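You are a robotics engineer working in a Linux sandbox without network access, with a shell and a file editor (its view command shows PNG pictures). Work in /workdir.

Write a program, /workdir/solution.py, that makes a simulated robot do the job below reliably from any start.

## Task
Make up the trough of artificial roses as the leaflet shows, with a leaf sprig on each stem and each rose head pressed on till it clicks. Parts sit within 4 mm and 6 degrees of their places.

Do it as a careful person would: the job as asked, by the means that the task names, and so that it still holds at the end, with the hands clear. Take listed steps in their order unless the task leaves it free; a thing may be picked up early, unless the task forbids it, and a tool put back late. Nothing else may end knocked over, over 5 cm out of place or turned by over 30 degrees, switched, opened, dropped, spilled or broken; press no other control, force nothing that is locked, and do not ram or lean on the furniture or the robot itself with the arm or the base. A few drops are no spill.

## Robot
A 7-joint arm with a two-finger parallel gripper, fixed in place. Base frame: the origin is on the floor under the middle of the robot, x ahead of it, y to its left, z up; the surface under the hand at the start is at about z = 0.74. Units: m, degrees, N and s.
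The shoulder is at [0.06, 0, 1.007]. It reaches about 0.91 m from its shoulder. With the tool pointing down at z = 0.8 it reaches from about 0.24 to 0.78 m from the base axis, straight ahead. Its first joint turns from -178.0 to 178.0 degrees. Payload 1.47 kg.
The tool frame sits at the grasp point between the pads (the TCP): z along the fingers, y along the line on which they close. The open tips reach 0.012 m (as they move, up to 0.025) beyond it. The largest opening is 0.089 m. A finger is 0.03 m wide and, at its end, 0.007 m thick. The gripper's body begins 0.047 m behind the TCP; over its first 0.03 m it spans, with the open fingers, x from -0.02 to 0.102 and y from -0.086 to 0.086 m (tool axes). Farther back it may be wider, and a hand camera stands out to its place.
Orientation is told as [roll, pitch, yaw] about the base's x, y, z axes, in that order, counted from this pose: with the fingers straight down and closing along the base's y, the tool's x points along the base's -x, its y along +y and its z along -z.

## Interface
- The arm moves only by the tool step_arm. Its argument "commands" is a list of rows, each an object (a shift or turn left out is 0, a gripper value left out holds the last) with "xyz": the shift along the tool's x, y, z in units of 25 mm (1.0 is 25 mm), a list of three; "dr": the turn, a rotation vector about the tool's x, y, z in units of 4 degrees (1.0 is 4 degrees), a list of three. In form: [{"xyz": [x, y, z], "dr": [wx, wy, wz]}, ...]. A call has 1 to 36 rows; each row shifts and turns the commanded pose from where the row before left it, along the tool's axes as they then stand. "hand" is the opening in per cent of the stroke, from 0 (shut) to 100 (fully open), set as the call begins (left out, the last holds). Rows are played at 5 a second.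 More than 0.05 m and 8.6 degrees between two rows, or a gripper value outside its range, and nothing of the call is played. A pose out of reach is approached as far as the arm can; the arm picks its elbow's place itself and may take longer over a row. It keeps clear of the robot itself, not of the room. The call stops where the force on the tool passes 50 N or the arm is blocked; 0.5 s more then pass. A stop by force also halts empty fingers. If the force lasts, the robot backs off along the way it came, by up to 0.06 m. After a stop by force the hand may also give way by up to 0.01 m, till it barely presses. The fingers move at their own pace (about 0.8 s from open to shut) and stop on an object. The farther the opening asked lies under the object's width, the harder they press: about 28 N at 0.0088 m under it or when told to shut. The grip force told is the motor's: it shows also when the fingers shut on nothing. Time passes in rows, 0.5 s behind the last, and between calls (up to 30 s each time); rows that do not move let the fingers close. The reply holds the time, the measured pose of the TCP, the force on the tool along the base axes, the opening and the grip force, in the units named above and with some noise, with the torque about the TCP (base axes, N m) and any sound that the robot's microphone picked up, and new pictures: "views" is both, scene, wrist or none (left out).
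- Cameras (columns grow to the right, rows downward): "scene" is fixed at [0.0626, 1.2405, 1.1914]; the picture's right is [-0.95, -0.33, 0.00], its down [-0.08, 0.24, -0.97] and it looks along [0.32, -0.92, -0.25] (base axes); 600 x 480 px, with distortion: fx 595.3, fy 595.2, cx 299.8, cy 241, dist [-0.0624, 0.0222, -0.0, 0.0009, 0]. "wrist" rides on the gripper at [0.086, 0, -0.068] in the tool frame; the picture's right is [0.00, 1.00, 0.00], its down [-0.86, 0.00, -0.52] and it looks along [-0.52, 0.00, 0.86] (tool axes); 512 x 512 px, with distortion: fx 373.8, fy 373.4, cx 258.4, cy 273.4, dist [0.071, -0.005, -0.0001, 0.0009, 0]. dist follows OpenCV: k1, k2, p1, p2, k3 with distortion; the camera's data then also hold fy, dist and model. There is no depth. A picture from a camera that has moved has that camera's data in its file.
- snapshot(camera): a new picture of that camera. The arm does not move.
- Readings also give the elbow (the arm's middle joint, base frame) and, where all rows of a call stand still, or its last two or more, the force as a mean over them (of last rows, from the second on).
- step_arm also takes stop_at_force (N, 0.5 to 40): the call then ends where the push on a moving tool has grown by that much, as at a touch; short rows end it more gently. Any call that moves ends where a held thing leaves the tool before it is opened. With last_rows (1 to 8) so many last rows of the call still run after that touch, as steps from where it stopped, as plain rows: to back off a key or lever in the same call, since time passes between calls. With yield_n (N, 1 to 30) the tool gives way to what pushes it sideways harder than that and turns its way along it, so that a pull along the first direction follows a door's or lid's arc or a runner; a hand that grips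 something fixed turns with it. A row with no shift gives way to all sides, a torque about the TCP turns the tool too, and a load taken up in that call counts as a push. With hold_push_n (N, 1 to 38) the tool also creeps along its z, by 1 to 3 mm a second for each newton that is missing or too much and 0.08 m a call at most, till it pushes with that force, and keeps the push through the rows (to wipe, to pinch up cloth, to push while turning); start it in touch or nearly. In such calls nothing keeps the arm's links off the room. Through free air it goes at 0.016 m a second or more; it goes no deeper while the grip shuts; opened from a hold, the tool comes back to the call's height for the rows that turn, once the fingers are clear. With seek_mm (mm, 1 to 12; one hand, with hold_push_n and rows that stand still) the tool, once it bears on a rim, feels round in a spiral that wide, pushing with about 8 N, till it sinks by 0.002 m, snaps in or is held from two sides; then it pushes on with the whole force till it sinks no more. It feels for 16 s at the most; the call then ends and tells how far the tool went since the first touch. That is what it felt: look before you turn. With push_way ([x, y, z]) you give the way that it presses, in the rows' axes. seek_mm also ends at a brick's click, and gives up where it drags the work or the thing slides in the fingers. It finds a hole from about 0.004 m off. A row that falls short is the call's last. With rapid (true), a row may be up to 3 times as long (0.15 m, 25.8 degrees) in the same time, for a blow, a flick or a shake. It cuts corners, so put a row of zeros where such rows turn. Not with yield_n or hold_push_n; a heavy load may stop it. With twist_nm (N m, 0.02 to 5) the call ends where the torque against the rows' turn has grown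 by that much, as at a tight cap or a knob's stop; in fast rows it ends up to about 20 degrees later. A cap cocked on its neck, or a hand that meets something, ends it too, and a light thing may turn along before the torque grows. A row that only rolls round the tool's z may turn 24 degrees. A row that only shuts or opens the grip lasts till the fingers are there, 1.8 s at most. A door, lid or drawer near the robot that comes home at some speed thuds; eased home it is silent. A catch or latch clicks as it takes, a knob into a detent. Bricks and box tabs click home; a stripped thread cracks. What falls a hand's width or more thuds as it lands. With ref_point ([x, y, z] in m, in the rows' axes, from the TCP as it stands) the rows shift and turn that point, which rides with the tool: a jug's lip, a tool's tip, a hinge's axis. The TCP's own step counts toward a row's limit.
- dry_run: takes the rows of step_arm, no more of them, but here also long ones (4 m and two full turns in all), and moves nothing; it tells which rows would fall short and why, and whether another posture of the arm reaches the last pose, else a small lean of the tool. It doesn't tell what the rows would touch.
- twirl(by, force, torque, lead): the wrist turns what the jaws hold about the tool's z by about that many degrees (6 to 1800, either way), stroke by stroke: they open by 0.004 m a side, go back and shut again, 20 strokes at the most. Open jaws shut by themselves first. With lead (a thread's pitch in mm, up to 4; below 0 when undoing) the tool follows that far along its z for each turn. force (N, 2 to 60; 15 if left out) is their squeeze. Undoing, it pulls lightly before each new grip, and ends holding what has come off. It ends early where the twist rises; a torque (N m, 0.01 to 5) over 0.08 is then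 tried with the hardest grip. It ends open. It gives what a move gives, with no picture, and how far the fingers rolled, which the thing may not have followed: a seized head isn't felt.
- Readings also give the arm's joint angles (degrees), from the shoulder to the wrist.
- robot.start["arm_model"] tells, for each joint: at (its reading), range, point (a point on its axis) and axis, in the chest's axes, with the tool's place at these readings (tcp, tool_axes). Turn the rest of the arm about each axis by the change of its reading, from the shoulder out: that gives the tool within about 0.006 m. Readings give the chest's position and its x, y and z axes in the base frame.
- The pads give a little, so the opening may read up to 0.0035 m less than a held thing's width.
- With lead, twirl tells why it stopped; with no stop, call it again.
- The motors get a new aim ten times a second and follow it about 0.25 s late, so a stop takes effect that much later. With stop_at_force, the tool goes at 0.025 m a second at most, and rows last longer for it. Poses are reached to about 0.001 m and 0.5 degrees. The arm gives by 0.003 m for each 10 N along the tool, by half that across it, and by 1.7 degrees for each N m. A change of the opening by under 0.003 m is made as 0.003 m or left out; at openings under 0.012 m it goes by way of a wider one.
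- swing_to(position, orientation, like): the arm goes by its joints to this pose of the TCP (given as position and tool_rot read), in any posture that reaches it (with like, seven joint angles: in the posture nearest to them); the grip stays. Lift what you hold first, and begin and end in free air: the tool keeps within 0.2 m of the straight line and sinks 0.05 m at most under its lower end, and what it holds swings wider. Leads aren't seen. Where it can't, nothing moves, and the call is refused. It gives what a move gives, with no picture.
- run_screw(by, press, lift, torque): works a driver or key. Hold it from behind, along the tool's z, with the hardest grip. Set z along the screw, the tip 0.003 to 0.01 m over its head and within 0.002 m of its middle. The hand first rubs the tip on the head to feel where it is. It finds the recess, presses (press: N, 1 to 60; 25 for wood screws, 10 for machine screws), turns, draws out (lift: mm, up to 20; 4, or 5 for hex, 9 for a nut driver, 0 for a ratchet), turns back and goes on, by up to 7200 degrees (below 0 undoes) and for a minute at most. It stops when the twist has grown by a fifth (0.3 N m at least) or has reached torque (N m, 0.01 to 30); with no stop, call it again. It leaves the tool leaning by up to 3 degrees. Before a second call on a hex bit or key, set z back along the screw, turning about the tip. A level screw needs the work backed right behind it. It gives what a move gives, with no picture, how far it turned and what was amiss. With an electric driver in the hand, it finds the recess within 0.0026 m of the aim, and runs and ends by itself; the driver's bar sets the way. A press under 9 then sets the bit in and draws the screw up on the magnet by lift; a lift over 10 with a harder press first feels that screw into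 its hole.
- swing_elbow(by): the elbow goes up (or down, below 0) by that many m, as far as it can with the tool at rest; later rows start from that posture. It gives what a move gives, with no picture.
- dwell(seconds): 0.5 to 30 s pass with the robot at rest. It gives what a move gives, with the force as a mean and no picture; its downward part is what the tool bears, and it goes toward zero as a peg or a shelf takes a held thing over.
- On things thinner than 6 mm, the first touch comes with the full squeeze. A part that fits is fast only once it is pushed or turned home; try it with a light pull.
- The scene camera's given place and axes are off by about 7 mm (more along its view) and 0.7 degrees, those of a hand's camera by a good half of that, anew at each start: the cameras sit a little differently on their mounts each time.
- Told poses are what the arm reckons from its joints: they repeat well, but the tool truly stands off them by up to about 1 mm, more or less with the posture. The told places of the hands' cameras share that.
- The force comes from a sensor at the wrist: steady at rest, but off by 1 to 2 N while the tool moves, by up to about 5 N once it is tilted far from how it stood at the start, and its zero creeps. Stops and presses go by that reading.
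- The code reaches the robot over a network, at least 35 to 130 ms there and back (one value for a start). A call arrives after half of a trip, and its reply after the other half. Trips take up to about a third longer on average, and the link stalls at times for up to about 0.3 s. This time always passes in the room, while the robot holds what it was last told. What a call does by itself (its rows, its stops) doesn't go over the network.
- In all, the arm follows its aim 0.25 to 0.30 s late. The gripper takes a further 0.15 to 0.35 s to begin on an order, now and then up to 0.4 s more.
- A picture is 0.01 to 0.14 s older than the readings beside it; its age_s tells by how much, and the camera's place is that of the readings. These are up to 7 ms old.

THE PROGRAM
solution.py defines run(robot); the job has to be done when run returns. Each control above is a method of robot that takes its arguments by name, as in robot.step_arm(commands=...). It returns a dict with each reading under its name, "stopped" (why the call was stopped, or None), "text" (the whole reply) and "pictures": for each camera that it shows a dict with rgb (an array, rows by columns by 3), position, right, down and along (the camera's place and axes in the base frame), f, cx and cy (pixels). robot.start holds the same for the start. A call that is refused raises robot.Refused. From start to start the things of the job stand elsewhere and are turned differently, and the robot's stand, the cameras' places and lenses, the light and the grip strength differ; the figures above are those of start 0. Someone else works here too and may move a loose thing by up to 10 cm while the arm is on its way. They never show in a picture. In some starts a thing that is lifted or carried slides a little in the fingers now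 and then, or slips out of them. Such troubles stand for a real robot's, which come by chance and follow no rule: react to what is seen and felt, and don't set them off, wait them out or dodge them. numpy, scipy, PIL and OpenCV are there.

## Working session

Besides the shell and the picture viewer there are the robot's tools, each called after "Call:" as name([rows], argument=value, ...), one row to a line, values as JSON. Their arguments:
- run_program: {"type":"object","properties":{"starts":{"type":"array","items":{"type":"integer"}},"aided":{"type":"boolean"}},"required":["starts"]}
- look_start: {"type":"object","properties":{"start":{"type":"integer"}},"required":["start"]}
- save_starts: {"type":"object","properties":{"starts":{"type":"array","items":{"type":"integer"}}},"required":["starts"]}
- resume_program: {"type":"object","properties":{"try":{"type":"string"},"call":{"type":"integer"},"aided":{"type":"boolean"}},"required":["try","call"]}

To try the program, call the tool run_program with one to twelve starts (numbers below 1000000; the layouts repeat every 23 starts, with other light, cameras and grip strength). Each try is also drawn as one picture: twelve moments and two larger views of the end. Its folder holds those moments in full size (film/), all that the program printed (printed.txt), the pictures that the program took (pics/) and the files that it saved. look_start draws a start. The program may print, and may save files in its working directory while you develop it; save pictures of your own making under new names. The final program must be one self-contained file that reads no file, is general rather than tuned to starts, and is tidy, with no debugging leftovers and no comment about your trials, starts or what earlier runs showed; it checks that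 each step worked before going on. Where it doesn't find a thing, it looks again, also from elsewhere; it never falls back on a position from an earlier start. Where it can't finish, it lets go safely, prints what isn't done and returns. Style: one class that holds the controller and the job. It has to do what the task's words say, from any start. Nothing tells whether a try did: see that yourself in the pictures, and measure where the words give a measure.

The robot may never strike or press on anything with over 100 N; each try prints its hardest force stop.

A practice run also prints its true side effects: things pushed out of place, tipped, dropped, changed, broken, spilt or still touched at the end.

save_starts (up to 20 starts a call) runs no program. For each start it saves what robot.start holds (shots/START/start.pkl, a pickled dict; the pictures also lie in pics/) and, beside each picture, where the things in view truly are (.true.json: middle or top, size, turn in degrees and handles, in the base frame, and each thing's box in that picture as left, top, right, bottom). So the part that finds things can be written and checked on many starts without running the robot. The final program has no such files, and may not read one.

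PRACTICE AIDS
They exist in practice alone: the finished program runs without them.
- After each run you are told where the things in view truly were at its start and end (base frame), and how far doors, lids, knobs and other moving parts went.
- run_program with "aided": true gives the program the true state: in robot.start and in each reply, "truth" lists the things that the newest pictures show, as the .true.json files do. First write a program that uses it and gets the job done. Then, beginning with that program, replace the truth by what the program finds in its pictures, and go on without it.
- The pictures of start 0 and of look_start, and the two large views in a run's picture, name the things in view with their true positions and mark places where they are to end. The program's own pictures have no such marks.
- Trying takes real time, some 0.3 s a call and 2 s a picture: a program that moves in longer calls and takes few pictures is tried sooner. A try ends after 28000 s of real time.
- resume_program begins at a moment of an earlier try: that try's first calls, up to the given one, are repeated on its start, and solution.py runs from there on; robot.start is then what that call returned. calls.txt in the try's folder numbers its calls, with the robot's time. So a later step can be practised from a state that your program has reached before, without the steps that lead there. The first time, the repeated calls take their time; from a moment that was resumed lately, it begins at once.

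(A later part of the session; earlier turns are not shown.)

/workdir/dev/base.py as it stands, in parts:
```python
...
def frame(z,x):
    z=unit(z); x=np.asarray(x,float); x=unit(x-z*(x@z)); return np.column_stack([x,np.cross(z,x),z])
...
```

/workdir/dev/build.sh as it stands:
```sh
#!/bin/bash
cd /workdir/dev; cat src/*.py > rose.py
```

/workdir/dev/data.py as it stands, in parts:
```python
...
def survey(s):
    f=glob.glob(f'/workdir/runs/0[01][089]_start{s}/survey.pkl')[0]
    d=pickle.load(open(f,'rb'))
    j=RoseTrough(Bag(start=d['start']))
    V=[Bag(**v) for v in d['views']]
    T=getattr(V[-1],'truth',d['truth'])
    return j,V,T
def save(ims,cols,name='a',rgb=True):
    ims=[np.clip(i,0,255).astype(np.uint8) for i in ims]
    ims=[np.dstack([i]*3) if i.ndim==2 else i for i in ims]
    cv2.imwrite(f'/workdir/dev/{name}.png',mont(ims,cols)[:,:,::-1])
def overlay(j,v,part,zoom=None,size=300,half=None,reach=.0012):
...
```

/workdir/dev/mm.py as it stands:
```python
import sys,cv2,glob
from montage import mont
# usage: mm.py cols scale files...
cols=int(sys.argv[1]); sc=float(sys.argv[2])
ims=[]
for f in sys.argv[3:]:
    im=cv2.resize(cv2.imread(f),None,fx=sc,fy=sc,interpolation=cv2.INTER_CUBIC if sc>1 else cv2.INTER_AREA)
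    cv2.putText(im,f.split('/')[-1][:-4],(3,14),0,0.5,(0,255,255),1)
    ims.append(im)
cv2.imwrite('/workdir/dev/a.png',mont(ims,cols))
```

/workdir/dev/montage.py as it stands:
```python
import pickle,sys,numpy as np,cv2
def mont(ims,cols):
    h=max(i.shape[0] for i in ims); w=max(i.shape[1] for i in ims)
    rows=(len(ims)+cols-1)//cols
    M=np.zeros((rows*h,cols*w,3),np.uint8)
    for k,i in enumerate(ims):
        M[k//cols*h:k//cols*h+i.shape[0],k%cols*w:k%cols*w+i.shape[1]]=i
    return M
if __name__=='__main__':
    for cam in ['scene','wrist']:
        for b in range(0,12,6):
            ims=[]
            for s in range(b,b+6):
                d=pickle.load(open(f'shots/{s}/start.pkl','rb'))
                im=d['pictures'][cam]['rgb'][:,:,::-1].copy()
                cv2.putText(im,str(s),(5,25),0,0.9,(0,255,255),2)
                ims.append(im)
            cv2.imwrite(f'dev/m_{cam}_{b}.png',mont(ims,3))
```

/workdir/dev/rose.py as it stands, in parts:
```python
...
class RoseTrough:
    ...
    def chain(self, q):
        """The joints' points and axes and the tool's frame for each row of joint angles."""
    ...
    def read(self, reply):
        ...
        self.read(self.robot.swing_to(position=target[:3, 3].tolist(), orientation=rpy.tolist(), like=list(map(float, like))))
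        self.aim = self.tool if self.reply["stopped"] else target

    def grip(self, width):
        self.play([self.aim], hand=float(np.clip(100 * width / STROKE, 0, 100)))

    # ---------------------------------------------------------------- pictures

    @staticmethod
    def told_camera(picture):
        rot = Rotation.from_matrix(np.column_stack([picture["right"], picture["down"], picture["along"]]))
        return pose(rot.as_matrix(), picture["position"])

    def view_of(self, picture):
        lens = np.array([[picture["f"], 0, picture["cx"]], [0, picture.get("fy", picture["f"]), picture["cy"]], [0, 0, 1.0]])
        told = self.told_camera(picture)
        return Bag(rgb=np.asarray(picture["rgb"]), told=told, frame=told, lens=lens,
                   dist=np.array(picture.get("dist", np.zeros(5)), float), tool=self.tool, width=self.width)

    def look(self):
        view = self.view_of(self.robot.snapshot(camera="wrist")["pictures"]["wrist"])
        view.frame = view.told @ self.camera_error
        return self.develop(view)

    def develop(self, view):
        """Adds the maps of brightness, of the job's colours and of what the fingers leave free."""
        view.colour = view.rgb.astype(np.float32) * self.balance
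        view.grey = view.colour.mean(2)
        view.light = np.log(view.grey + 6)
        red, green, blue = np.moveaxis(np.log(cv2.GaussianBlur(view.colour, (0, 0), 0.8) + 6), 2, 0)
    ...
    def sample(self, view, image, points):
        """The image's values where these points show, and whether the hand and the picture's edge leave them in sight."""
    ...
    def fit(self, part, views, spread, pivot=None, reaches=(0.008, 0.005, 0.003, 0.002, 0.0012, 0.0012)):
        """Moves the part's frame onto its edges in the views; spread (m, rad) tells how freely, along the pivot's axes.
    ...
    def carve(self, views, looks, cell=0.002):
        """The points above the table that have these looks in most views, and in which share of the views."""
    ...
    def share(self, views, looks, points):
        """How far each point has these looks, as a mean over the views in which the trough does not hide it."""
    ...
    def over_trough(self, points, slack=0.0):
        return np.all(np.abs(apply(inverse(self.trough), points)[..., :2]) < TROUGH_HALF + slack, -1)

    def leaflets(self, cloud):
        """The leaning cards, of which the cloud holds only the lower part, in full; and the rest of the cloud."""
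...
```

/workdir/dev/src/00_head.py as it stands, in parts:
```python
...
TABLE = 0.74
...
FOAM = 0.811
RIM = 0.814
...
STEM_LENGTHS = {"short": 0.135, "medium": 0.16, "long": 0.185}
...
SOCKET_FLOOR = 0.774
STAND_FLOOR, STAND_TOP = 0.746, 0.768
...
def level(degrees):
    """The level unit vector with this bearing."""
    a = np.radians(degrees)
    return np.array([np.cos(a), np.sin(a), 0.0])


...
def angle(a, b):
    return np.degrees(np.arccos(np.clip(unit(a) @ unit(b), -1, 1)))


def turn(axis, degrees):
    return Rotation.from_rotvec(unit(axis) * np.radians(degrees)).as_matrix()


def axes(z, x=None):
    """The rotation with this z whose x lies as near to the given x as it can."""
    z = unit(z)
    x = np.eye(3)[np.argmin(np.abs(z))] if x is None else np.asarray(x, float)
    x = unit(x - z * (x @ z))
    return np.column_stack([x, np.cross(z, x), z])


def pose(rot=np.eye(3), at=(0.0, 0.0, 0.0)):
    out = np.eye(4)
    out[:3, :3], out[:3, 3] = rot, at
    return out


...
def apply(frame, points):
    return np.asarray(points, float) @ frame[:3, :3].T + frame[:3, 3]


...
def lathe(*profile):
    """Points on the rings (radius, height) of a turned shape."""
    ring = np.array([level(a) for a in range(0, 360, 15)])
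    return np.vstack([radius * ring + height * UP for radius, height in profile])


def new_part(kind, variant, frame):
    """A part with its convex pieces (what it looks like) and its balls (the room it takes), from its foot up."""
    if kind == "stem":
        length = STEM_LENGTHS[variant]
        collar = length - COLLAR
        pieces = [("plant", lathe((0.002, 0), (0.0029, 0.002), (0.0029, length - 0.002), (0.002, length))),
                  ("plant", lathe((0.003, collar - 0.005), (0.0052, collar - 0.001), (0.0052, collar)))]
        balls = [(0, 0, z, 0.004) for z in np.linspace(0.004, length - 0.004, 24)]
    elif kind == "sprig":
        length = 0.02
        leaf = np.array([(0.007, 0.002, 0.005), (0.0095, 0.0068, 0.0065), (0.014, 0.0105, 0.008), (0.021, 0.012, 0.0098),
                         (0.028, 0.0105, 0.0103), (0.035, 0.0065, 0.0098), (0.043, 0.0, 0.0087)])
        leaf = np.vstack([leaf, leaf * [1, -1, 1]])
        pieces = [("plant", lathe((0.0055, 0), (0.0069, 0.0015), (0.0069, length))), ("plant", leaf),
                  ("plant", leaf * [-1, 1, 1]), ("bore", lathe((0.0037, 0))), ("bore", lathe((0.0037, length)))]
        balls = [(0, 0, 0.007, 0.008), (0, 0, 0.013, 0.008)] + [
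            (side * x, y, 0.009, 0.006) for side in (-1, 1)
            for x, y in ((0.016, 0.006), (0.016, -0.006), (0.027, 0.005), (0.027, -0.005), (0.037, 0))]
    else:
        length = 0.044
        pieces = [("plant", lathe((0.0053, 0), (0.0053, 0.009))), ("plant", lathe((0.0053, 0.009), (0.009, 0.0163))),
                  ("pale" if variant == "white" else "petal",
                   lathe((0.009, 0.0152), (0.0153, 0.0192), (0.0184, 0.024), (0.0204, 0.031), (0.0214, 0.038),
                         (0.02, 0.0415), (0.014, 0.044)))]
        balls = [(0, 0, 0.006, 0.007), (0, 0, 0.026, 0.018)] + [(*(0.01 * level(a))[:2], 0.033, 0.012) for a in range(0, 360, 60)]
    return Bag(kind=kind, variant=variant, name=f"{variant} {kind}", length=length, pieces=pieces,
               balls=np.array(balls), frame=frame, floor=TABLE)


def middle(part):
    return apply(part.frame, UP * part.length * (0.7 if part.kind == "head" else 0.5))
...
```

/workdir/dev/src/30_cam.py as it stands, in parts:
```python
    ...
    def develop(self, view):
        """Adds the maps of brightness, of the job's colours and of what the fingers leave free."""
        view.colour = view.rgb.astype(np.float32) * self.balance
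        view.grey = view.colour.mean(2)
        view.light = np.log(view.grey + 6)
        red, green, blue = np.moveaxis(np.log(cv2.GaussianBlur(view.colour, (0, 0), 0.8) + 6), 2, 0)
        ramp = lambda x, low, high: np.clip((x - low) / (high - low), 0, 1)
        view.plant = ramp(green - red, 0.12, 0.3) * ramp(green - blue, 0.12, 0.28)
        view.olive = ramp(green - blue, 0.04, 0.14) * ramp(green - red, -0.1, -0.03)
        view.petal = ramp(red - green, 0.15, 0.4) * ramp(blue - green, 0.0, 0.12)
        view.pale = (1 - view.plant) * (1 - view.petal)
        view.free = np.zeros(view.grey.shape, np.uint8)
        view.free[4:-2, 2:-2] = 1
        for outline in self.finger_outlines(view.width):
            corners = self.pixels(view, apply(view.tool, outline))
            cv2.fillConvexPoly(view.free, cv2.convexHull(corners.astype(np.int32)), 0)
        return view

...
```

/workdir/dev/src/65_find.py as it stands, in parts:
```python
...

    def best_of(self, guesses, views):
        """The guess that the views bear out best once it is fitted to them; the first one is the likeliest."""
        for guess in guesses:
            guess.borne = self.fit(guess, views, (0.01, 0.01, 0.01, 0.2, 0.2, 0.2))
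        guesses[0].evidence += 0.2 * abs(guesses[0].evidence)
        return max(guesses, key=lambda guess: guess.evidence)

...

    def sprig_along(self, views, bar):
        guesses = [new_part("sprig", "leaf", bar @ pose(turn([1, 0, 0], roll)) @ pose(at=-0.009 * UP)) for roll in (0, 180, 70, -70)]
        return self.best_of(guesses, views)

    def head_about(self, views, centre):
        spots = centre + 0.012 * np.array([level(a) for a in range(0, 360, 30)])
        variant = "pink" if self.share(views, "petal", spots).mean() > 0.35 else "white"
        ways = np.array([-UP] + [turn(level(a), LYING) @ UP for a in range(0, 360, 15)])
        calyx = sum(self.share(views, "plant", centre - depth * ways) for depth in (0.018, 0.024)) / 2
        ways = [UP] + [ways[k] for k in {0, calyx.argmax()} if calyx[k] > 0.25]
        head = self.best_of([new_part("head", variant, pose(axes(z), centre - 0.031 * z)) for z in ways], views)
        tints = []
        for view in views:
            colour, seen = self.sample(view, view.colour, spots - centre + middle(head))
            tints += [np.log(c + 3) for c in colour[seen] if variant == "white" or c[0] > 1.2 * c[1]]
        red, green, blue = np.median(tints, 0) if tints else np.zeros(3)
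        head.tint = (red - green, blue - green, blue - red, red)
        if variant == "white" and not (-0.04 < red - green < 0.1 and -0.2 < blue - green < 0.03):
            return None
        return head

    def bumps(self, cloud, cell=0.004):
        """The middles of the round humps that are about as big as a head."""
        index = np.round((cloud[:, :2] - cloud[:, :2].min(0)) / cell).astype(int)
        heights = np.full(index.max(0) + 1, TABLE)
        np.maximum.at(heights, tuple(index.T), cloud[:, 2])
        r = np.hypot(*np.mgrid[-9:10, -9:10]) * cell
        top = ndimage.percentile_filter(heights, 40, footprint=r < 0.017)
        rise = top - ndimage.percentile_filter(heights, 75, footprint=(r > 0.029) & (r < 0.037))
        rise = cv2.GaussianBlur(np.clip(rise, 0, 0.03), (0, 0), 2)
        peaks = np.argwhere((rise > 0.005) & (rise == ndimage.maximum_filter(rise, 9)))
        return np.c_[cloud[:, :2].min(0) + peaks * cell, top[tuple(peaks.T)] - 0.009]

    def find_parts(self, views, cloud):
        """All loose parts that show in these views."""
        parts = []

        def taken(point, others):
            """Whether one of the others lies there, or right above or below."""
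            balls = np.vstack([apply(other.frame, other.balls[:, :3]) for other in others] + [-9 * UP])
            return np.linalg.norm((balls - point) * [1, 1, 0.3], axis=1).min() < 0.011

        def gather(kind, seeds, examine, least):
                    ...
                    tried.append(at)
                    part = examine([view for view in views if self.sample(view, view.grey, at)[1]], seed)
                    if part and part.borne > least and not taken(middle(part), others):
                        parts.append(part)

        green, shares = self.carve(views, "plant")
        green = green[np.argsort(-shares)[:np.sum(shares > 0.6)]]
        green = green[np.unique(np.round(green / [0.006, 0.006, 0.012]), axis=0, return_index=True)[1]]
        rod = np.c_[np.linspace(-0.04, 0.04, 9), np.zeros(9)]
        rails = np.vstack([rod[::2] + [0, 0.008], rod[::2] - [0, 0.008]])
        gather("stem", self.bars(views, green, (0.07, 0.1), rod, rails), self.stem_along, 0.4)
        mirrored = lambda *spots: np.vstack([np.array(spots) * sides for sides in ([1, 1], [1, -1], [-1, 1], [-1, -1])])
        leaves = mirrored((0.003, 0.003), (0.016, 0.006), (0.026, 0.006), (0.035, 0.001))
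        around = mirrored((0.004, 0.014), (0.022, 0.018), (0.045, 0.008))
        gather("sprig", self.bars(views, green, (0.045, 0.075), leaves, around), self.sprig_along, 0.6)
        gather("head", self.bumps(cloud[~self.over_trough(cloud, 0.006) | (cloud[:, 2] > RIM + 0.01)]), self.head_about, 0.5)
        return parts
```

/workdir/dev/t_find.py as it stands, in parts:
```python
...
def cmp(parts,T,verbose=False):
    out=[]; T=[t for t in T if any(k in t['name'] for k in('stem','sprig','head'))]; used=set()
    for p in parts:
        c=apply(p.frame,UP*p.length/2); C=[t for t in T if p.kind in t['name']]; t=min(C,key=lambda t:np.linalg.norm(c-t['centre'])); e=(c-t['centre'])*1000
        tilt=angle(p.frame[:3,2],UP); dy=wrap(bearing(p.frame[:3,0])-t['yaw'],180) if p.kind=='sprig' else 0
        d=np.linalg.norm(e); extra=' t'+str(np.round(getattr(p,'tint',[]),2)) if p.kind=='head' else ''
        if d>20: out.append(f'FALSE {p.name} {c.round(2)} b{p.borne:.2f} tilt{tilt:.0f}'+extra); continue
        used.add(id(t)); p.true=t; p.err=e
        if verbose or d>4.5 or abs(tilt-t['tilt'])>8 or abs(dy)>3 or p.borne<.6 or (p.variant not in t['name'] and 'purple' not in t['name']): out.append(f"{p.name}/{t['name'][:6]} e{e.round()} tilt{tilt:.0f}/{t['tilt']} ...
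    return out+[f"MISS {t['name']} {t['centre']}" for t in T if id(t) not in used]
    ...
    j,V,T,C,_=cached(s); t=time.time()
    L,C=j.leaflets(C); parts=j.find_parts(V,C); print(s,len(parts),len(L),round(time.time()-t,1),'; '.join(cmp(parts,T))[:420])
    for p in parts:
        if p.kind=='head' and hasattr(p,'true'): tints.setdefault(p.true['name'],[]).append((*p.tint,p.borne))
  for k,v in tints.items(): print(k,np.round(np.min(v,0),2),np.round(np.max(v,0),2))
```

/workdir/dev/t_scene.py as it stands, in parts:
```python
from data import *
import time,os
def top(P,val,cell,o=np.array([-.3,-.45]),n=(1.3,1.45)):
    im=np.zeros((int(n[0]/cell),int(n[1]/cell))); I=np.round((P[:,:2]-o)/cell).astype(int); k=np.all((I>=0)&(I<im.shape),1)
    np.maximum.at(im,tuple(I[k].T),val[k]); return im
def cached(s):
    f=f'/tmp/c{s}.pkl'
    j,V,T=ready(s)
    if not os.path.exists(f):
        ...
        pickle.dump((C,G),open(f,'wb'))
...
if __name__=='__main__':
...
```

```bash
cd /workdir/dev; sed -i 's/view.plant = .*/view.plant = ramp(green - red + (green - blue) \/ 2, 0.19, 0.32) * ramp(green - blue, 0.14, 0.28)/; s/(0, 0), 0.8) + 6/(0, 0), 0.7) + 6/' src/30_cam.py; sed -i 's/(0.07, 0.1), rod/(0.06, 0.09), rod/; s/np.linspace(-0.04, 0.04, 9)/np.linspace(-0.036, 0.036, 9)/' src/65_find.py; ./build.sh; (python3 t_find.py $(seq 0 11) > /tmp/o1 & python3 t_find.py $(seq 12 22) > /tmp/o2; wait); cat /tmp/o1 /tmp/o2 | grep -v '^[0-9]\.' 
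```

```text
0 16 3774 14.5 FALSE leaf sprig [0.66 0.03 0.75] b1.00 tilt0; FALSE white head [ 0.78 -0.45  0.76] b0.55 tilt11 t[ 0.04  0.01 -0.03  4.64]
1 15 9741 11.1 long stem/long s e[-1. -0. 20.] tilt2/2 y0 b0.72; white head/white  e[ 1. -2. -3.] tilt9/0 y0 b0.77
2 15 3672 10.6 medium stem/long s e[-0.  0. -6.] tilt2/2 y0 b0.66
3 15 4437 10.1 
4 15 3774 10.0 
5 15 3774 11.1 
6 15 3774 10.7 
7 15 3723 13.0 
8 15 3723 8.4 
9 16 3723 15.0 FALSE white head [0.18 0.47 0.75] b0.51 tilt6 t[ 0.09 -0.18 -0.27  4.89]; white head/white  e[ 1.  2. -0.] tilt12/0 y0 b0.77
10 15 4896 8.9 
11 16 3774 11.9 FALSE white head [0.68 0.02 0.77] b0.53 tilt9 t[-0.02 -0.    0.02  4.91]
white rose head [-0.03 -0.08 -0.1   3.29  0.74] [ 0.04  0.01 -0.    4.32  0.98]
pink rose head [ 0.41  0.29 -0.48  3.16  0.88] [ 0.94  0.55 -0.11  5.18  1.  ]
purple rose head [ 0.75  0.55 -0.29  2.86  0.98] [ 0.91  0.73 -0.11  3.59  1.  ]
12 14 9996 10.0 FALSE leaf sprig [0.48 0.3  0.76] b0.97 tilt14; MISS pink rose head [0.104, 0.786, 0.762]
13 15 3774 15.4 
14 15 3774 11.4 white head/white  e[-4. -6.  2.] tilt32/0 y0 b0.65
15 16 3774 12.3 medium stem/long s e[-1.  1. -9.] tilt2/2 y0 b0.71; short stem/medium e[-1.  1.  7.] tilt2/2 y0 b0.84; white head/white  e[-4.  1. -0.] tilt17/0 y0 b0.70; FALSE white head [0.87 0.23 0.77] b0.61 tilt4 t[ 0.06  0.01 -0.05  4.74]
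16 15 3927 13.5 short stem/medium e[0. 1. 7.] tilt2/2 y0 b0.80
17 15 3825 13.4 
18 15 3927 14.5 short stem/medium e[ 0.  0. -7.] tilt2/2 y0 b0.63; white head/white  e[1. 2. 0.] tilt9/0 y0 b0.87; white head/white  e[ 6. -3. -8.] tilt14/0 y0 b0.70
19 15 3774 12.1 white head/white  e[-2. -1.  1.] tilt10/0 y0 b0.87
20 15 4794 13.8 short stem/medium e[0. 0. 9.] tilt2/2 y0 b0.88
21 16 3825 12.0 FALSE white head [0.9  0.19 0.76] b0.54 tilt9 t[ 0.07 -0.01 -0.08  4.86]
22 15 3774 10.1 medium stem/long s e[-1.  1. -4.] tilt2/2 y0 b0.70
white rose head [-0.02 -0.14 -0.11  3.24  0.65] [0.05 0.01 0.01 4.24 0.98]
pink rose head [ 0.55  0.33 -0.41  3.22  0.95] [ 0.91  0.5  -0.2   4.08  1.  ]
purple rose head [ 0.76  0.46 -0.33  2.42  0.98] [ 0.99  0.77 -0.11  3.52  1.  ]
```

```bash
cd /workdir/dev; python3 - <<'E'
s=open('/workdir/dev/src/65_find.py').read()
a=s.index("    def best_of"); b=s.index("    def sprig_along")
s=s[:a]+'''    def best_of(self, guesses, views, favour=0.2):
        """The guess that the views bear out best once it is fitted to them, with some favour for the first."""
        for guess in guesses:
            spread = (0.01, 0.01, 0.01, 0.2, 0.2, 0.2)
            if guess.floor > TABLE:
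                spread = (0.01, 0.01, 0.0003, 0.05, 0.05, 0.01)
            elif guess.kind == "head" and abs(guess.frame[2, 2]) > 0.9:
                spread = (0.01, 0.01, 0.01, 0.02, 0.02, 0.01)
            guess.borne = self.fit(guess, views, spread)
        guesses[0].evidence += favour * abs(guesses[0].evidence)
        return max(guesses, key=lambda guess: guess.evidence)

    def stem_along(self, views, bar):
        way, guesses = bar[:3, 0] * np.sign(bar[2, 0] + 1e-9), []
        if way[2] > 0.95:
            foot, floor = (SOCKET_FLOOR, FOAM) if self.over_trough(bar[:3, 3]) else (STAND_FLOOR, STAND_TOP)
            for variant in STEM_LENGTHS:
                guesses.append(new_part("stem", variant, pose(axes(way), bar[:3, 3] + way * (foot - bar[2, 3]) / way[2]), floor))
        else:
            line = bar[:3, 3] + np.arange(-100, 101)[:, None] * 0.002 * way
            labels = ndimage.label(ndimage.uniform_filter1d(self.share(views, "plant", line), 7) > 0.3)[0]
            centre = line[labels == labels[100]].mean(0)
            guesses = [new_part("stem", variant, pose(axes(z), centre - z * length / 2))
                       for variant, length in STEM_LENGTHS.items() for z in (way, -way)]
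        return self.best_of(guesses, views, 0)

'''+s[b:]
a=s.index("        tints = []"); b=s.index("    def bumps")
s=s[:a]+'''        red, green, blue = self.tint(head, views)
        head.tint = (red - green, blue - green, blue - red, red)
        if variant == "white" and not (-0.04 < red - green < 0.1 and -0.2 < blue - green < 0.03):
            return None
        return head

    def tint(self, head, views):
        """The logarithms of the petals' mean red, green and blue."""
        spots = apply(head.frame, lathe((0.005, 0.036), (0.01, 0.034), (0.013, 0.03), (0.017, 0.036)))
        total = np.full(3, 1e-3)
        for view in views:
            colour, seen = self.sample(view, view.colour, spots)
            total += (seen * self.sample(view, getattr(view, head.pieces[-1][0]), spots)[0]) @ colour
        return np.log(total)

'''+s[b:]
s=s.replace('''        gather("head", self.bumps(cloud[~self.over_trough(cloud, 0.006) | (cloud[:, 2] > RIM + 0.01)]), self.head_about, 0.5)
''','''        petals, shares = self.carve(views, "petal", 0.004)
        humps = self.bumps(cloud[~self.over_trough(cloud, 0.006) | (cloud[:, 2] > RIM + 0.01)])
        gather("head", [*humps, *self.lumps(petals[shares > 0.7])], self.head_about, 0.6)
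''')
s=s.replace('''    def find_parts''','''    @staticmethod
    def lumps(points):
        """The middles of the places where these points crowd."""
        found = []
        while len(points) > 60:
            crowd = spatial.cKDTree(points).query_ball_point(points, 0.022, return_length=True)
            apart = np.linalg.norm((points - points[crowd.argmax()]) * [1, 1, 0.6], axis=1)
            if crowd.max() < 60:
                break
            found.append(points[apart < 0.022].mean(0))
            points = points[apart > 0.03]
        return found

    def find_parts''')
open('/workdir/dev/src/65_find.py','w').write(s)
s=open('/workdir/dev/src/00_head.py').read()
s=s.replace("def new_part(kind, variant, frame):","def new_part(kind, variant, frame, floor=TABLE):").replace("floor=TABLE)\n\n\ndef middle","floor=floor)\n\n\ndef middle")
open('/workdir/dev/src/00_head.py','w').write(s)
s=open('/workdir/dev/t_find.py').read()
s=s.replace("print(s,len(parts),len(L),round(time.time()-t,1),'; '.join(cmp(parts,T))[:420])","o='; '.join(cmp(parts,T))[:420]; o and print(s,len(parts),round(time.time()-t,1),o)")
s=s.replace("  for k,v in tints","  pickle.dump(tints,open(f'/tmp/tints{sys.argv[1]}.pkl','wb'))\n  for k,v in tints").replace("p.borne))","p.borne,s,p.true['tilt']))").replace("np.round(np.min(v,0),2),np.round(np.max(v,0),2)","np.round(np.min(v,0)[:5],2),np.round(np.max(v,0)[:5],2)")
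open('/workdir/dev/t_find.py','w').write(s)
E
cat > all.sh <<'E'
#!/bin/bash
export OMP_NUM_THREADS=1 OPENBLAS_NUM_THREADS=1
cd /workdir/dev; ./build.sh; (python3 $1 $(seq 0 11) > /tmp/o1 2>&1 & python3 $1 $(seq 12 22) > /tmp/o2 2>&1; wait); cat /tmp/o1 /tmp/o2 | grep -v '^[0-9]\.'
E
chmod +x all.sh; ./all.sh t_find.py
```

```text
0 15 13.3 FALSE leaf sprig [0.66 0.03 0.75] b1.00 tilt0
9 14 13.4 MISS white rose head [0.236, 0.433, 0.762]
white rose head [ 0.01 -0.11 -0.16  9.54  0.8 ] [ 0.05 -0.03 -0.05 10.87  0.97]
pink rose head [ 0.43  0.31 -0.44  9.37  0.89] [ 0.95  0.57 -0.12 11.33  1.  ]
purple rose head [ 0.81  0.68 -0.27  8.63  0.98] [ 1.09  0.91 -0.11 10.17  1.  ]
12 15 12.7 FALSE leaf sprig [0.48 0.3  0.76] b0.97 tilt14
15 15 11.9 white head/white  e[-5. -3. -2.] tilt0/0 y0 b0.71
18 15 11.3 white head/white  e[ 4. -2. -9.] tilt0/0 y0 b0.66
20 16 14.5 FALSE short stem [ 0.64 -0.5   0.79] b0.44 tilt38
white rose head [ 0.01 -0.11 -0.16  9.69  0.66] [ 0.05 -0.03 -0.04 11.1   0.99]
pink rose head [ 0.63  0.41 -0.39  9.53  0.96] [ 0.92  0.54 -0.21 10.82  1.  ]
purple rose head [ 0.83  0.7  -0.31  8.73  0.98] [ 1.16  0.92 -0.13 10.17  1.  ]
```

```bash
cd /workdir/dev; cat > t_x.py <<'E'
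from t_scene import *
ims=[]
for s in (9,15,18):
    j,V,T,C,_=cached(s); L,C=j.leaflets(C); B=j.bumps(C[~j.over_trough(C,.006)|(C[:,2]>RIM+.01)])
    best=None
    for t in T:
        if 'white rose' in t['name']:
            c=np.array(t['centre']); b=B[np.linalg.norm(B-c,axis=1).argmin()]; W=[v for v in V if j.sample(v,v.grey,c)[1]]
            p=new_part('head','white',pose(at=c-.022*UP)); q=new_part('head','white',pose(at=b-.031*UP)); j.best_of([p],W); j.best_of([q],W)
            print(s,c,len(B),(b-c).round(3),'true',round(p.borne,2),(p.frame[:3,3]+.022*UP-c).round(3),'seed',round(q.borne,2),(q.frame[:3,3]+.022*UP-c).round(3),np.round(j.tint(q,W)-j.tint(q,W)[1],2))
            if best is None or q.borne<best[0]: best=(q.borne,W,q)
    ims+=[overlay(j,v,best[2],size=200) for v in (best[1]*2)[:8]]
save(ims,8)
E
python3 t_x.py
```

```text
9 [0.236 0.433 0.762] 13 [-0.004 -0.009  0.009] true 0.97 [ 0.    -0.001  0.   ] seed 0.58 [-0.001 -0.002 -0.001] [ 0.03  0.   -0.08]
9 [0.115 0.427 0.762] 13 [ 0.001 -0.003  0.009] true 0.94 [-0.    -0.     0.001] seed 0.94 [-0.    -0.     0.001] [ 0.02  0.   -0.08]
15 [0.152 0.662 0.776] 9 [0.    0.002 0.011] true 0.94 [-0.     0.     0.002] seed 0.93 [-0.     0.     0.002] [ 0.03  0.   -0.07]
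15 [0.143 0.375 0.762] 9 [-0.007 -0.007  0.009] true 0.96 [-0.  0.  0.] seed 0.71 [-0.005 -0.003 -0.002] [ 0.05  0.   -0.11]
18 [0.339 0.631 0.762] 9 [ 0.005 -0.007  0.009] true 0.88 [ 0.001 -0.     0.001] seed 0.66 [ 0.004 -0.002 -0.009] [ 0.01  0.   -0.03]
18 [0.261 0.808 0.762] 9 [ 0.003 -0.     0.009] true 0.85 [0.    0.    0.001] seed 0.84 [0.    0.    0.001] [ 0.01  0.   -0.03]
```

View /workdir/dev/a.png

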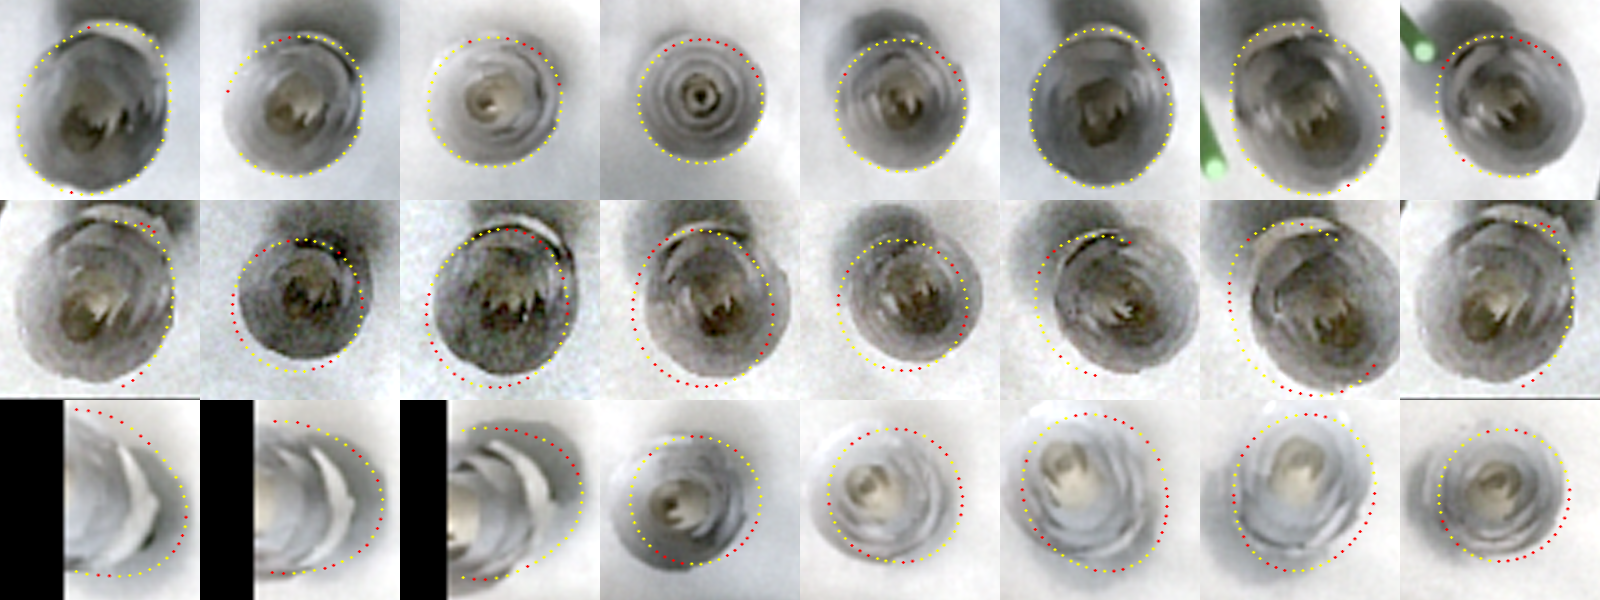

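```bash
cd /workdir/dev; python3 - <<'E'
s=open('/workdir/dev/src/65_find.py').read()
a=s.index("    def head_about"); b=s.index("    def tint")
s=s[:a]+'''    def head_about(self, views, centre):
        coloured = self.share(views, "petal", centre + lathe((0.012, 0))).mean() > 0.35
        at = lambda z, by=0.0: new_part("head", "pink" if coloured else "white", pose(axes(z), centre + by - 0.031 * z))
        if not self.colour_of(at(UP), views):
            return None
        ways = np.array([-UP] + [turn(level(a), LYING) @ UP for a in range(0, 360, 15)])
        calyx = sum(self.share(views, "plant", centre - depth * ways) for depth in (0.018, 0.024)) / 2
        ways = [UP] + [ways[k] for k in {0, calyx.argmax()} if calyx[k] > 0.25]
        shifts = [np.zeros(3)] + [0.008 * level(a) for a in range(0, 360, 60) if not coloured]
        head = self.best_of([self.best_of([at(z, by) for by in shifts], views, 0) for z in ways], views)
        colour = self.colour_of(head, views)
        return Bag(**{**vars(head), "variant": colour, "name": f"{colour} head"}) if colour else None

'''+s[b:]
s=s.replace('''    def tint(self, head, views):
        """The logarithms of the petals' mean red, green and blue."""''','''    def colour_of(self, head, views):
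        """White, pink or purple by the petals' mean colour; None if it is no rose's colour."""''')
s=s.replace('''        return np.log(total)
''','''        red, green, blue = np.log(total)
        if head.variant != "white":
            return "purple" if blue - green > 0.62 else "pink"
        return "white" if -0.03 < red - green < 0.09 and -0.18 < blue - green < 0.01 else None
''').replace("self.head_about, 0.6)","self.head_about, 0.72)").replace("self.stem_along, 0.4)","self.stem_along, 0.5)")
open('/workdir/dev/src/65_find.py','w').write(s)
s=open('/workdir/dev/t_find.py').read()
s=s.replace("(p.variant not in t['name'] and 'purple' not in t['name'])","p.variant not in t['name']").replace("(*p.tint,p.borne,s,p.true['tilt'])","(p.borne,*p.err,angle(p.frame[:3,2],UP)-p.true['tilt'])").replace("if p.kind=='head' and hasattr","if hasattr")
open('/workdir/dev/t_find.py','w').write(s)
E
./all.sh t_find.py
```

```text
0 15 12.8 FALSE leaf sprig [0.66 0.03 0.75] b1.00 tilt0
short stem [ 0.78 -1.83 -0.61 -0.65 -0.46] [0.99 1.88 1.18 0.62 0.43]
medium stem [ 0.92 -2.03 -0.87 -0.15 -0.2 ] [1.   2.1  1.15 0.2  0.07]
long stem [ 0.96 -2.06 -0.88 -0.85 -0.18] [ 1.    1.41  1.44 -0.33  0.16]
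leaf sprig [ 0.86 -1.53 -1.59 -0.54 -2.22] [1.   1.93 1.74 1.84 2.29]
white rose head [ 0.82 -2.05 -1.29 -1.    0.09] [0.98 2.22 1.5  1.97 0.9 ]
pink rose head [ 0.88 -2.11 -0.97 -0.22 -1.51] [1.   1.78 1.7  3.25 3.68]
purple rose head [ 0.98 -1.91 -0.6   0.04  0.1 ] [1.   1.39 1.08 2.23 0.48]
12 15 13.2 FALSE leaf sprig [0.48 0.3  0.76] b0.97 tilt14
long stem [ 0.97 -2.66 -1.22 -1.03 -0.19] [ 1.    0.69  1.35 -0.35  0.24]
short stem [ 0.7  -2.35 -0.59 -0.59 -0.34] [1.   1.3  1.62 0.59 0.65]
medium stem [ 0.85 -2.28 -1.14 -0.72 -0.27] [1.   1.46 1.81 0.26 0.09]
leaf sprig [ 0.84 -2.21 -0.95 -0.93 -2.61] [1.   1.53 1.63 2.66 1.96]
white rose head [ 0.83 -2.62 -1.19  0.17  0.08] [0.99 1.76 1.47 2.01 0.77]
pink rose head [ 0.95 -2.65 -0.87 -1.71  0.13] [1.   1.64 2.39 2.46 0.62]
purple rose head [ 0.98 -2.5  -0.6  -0.09  0.15] [1.   0.88 1.54 2.81 0.56]
```

```bash
cd /workdir/dev
python3 - <<'E'
from data import *
j,V,T=survey(0); np.set_printoptions(precision=3,suppress=True)
p,d,t=j.chain([0,0,0,90,0,90,0]); print(p[0],d[0],t[0],sep='\n')
E
python3 mm.py 2 1 $(ls ../runs/012_start0/film/*.png | sed -n '5p;9p')
```

```text
[[0.06  0.    1.007]
 [0.06  0.    1.007]
 [0.06  0.    1.3  ]
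 [0.113 0.    1.3  ]
 [0.455 0.    1.378]
 [0.455 0.    1.378]
 [0.531 0.    1.281]]
[[ 0.  0.  1.]
 [ 0.  1.  0.]
 [ 0. -0.  1.]
 [-0.  1. -0.]
 [ 1.  0. -0.]
 [-0.  1.  0.]
 [ 0.  0. -1.]]
[[ 1.     0.     0.     0.531]
 [ 0.    -1.     0.     0.   ]
 [ 0.    -0.    -1.     1.131]
 [ 0.     0.     0.     1.   ]]
```

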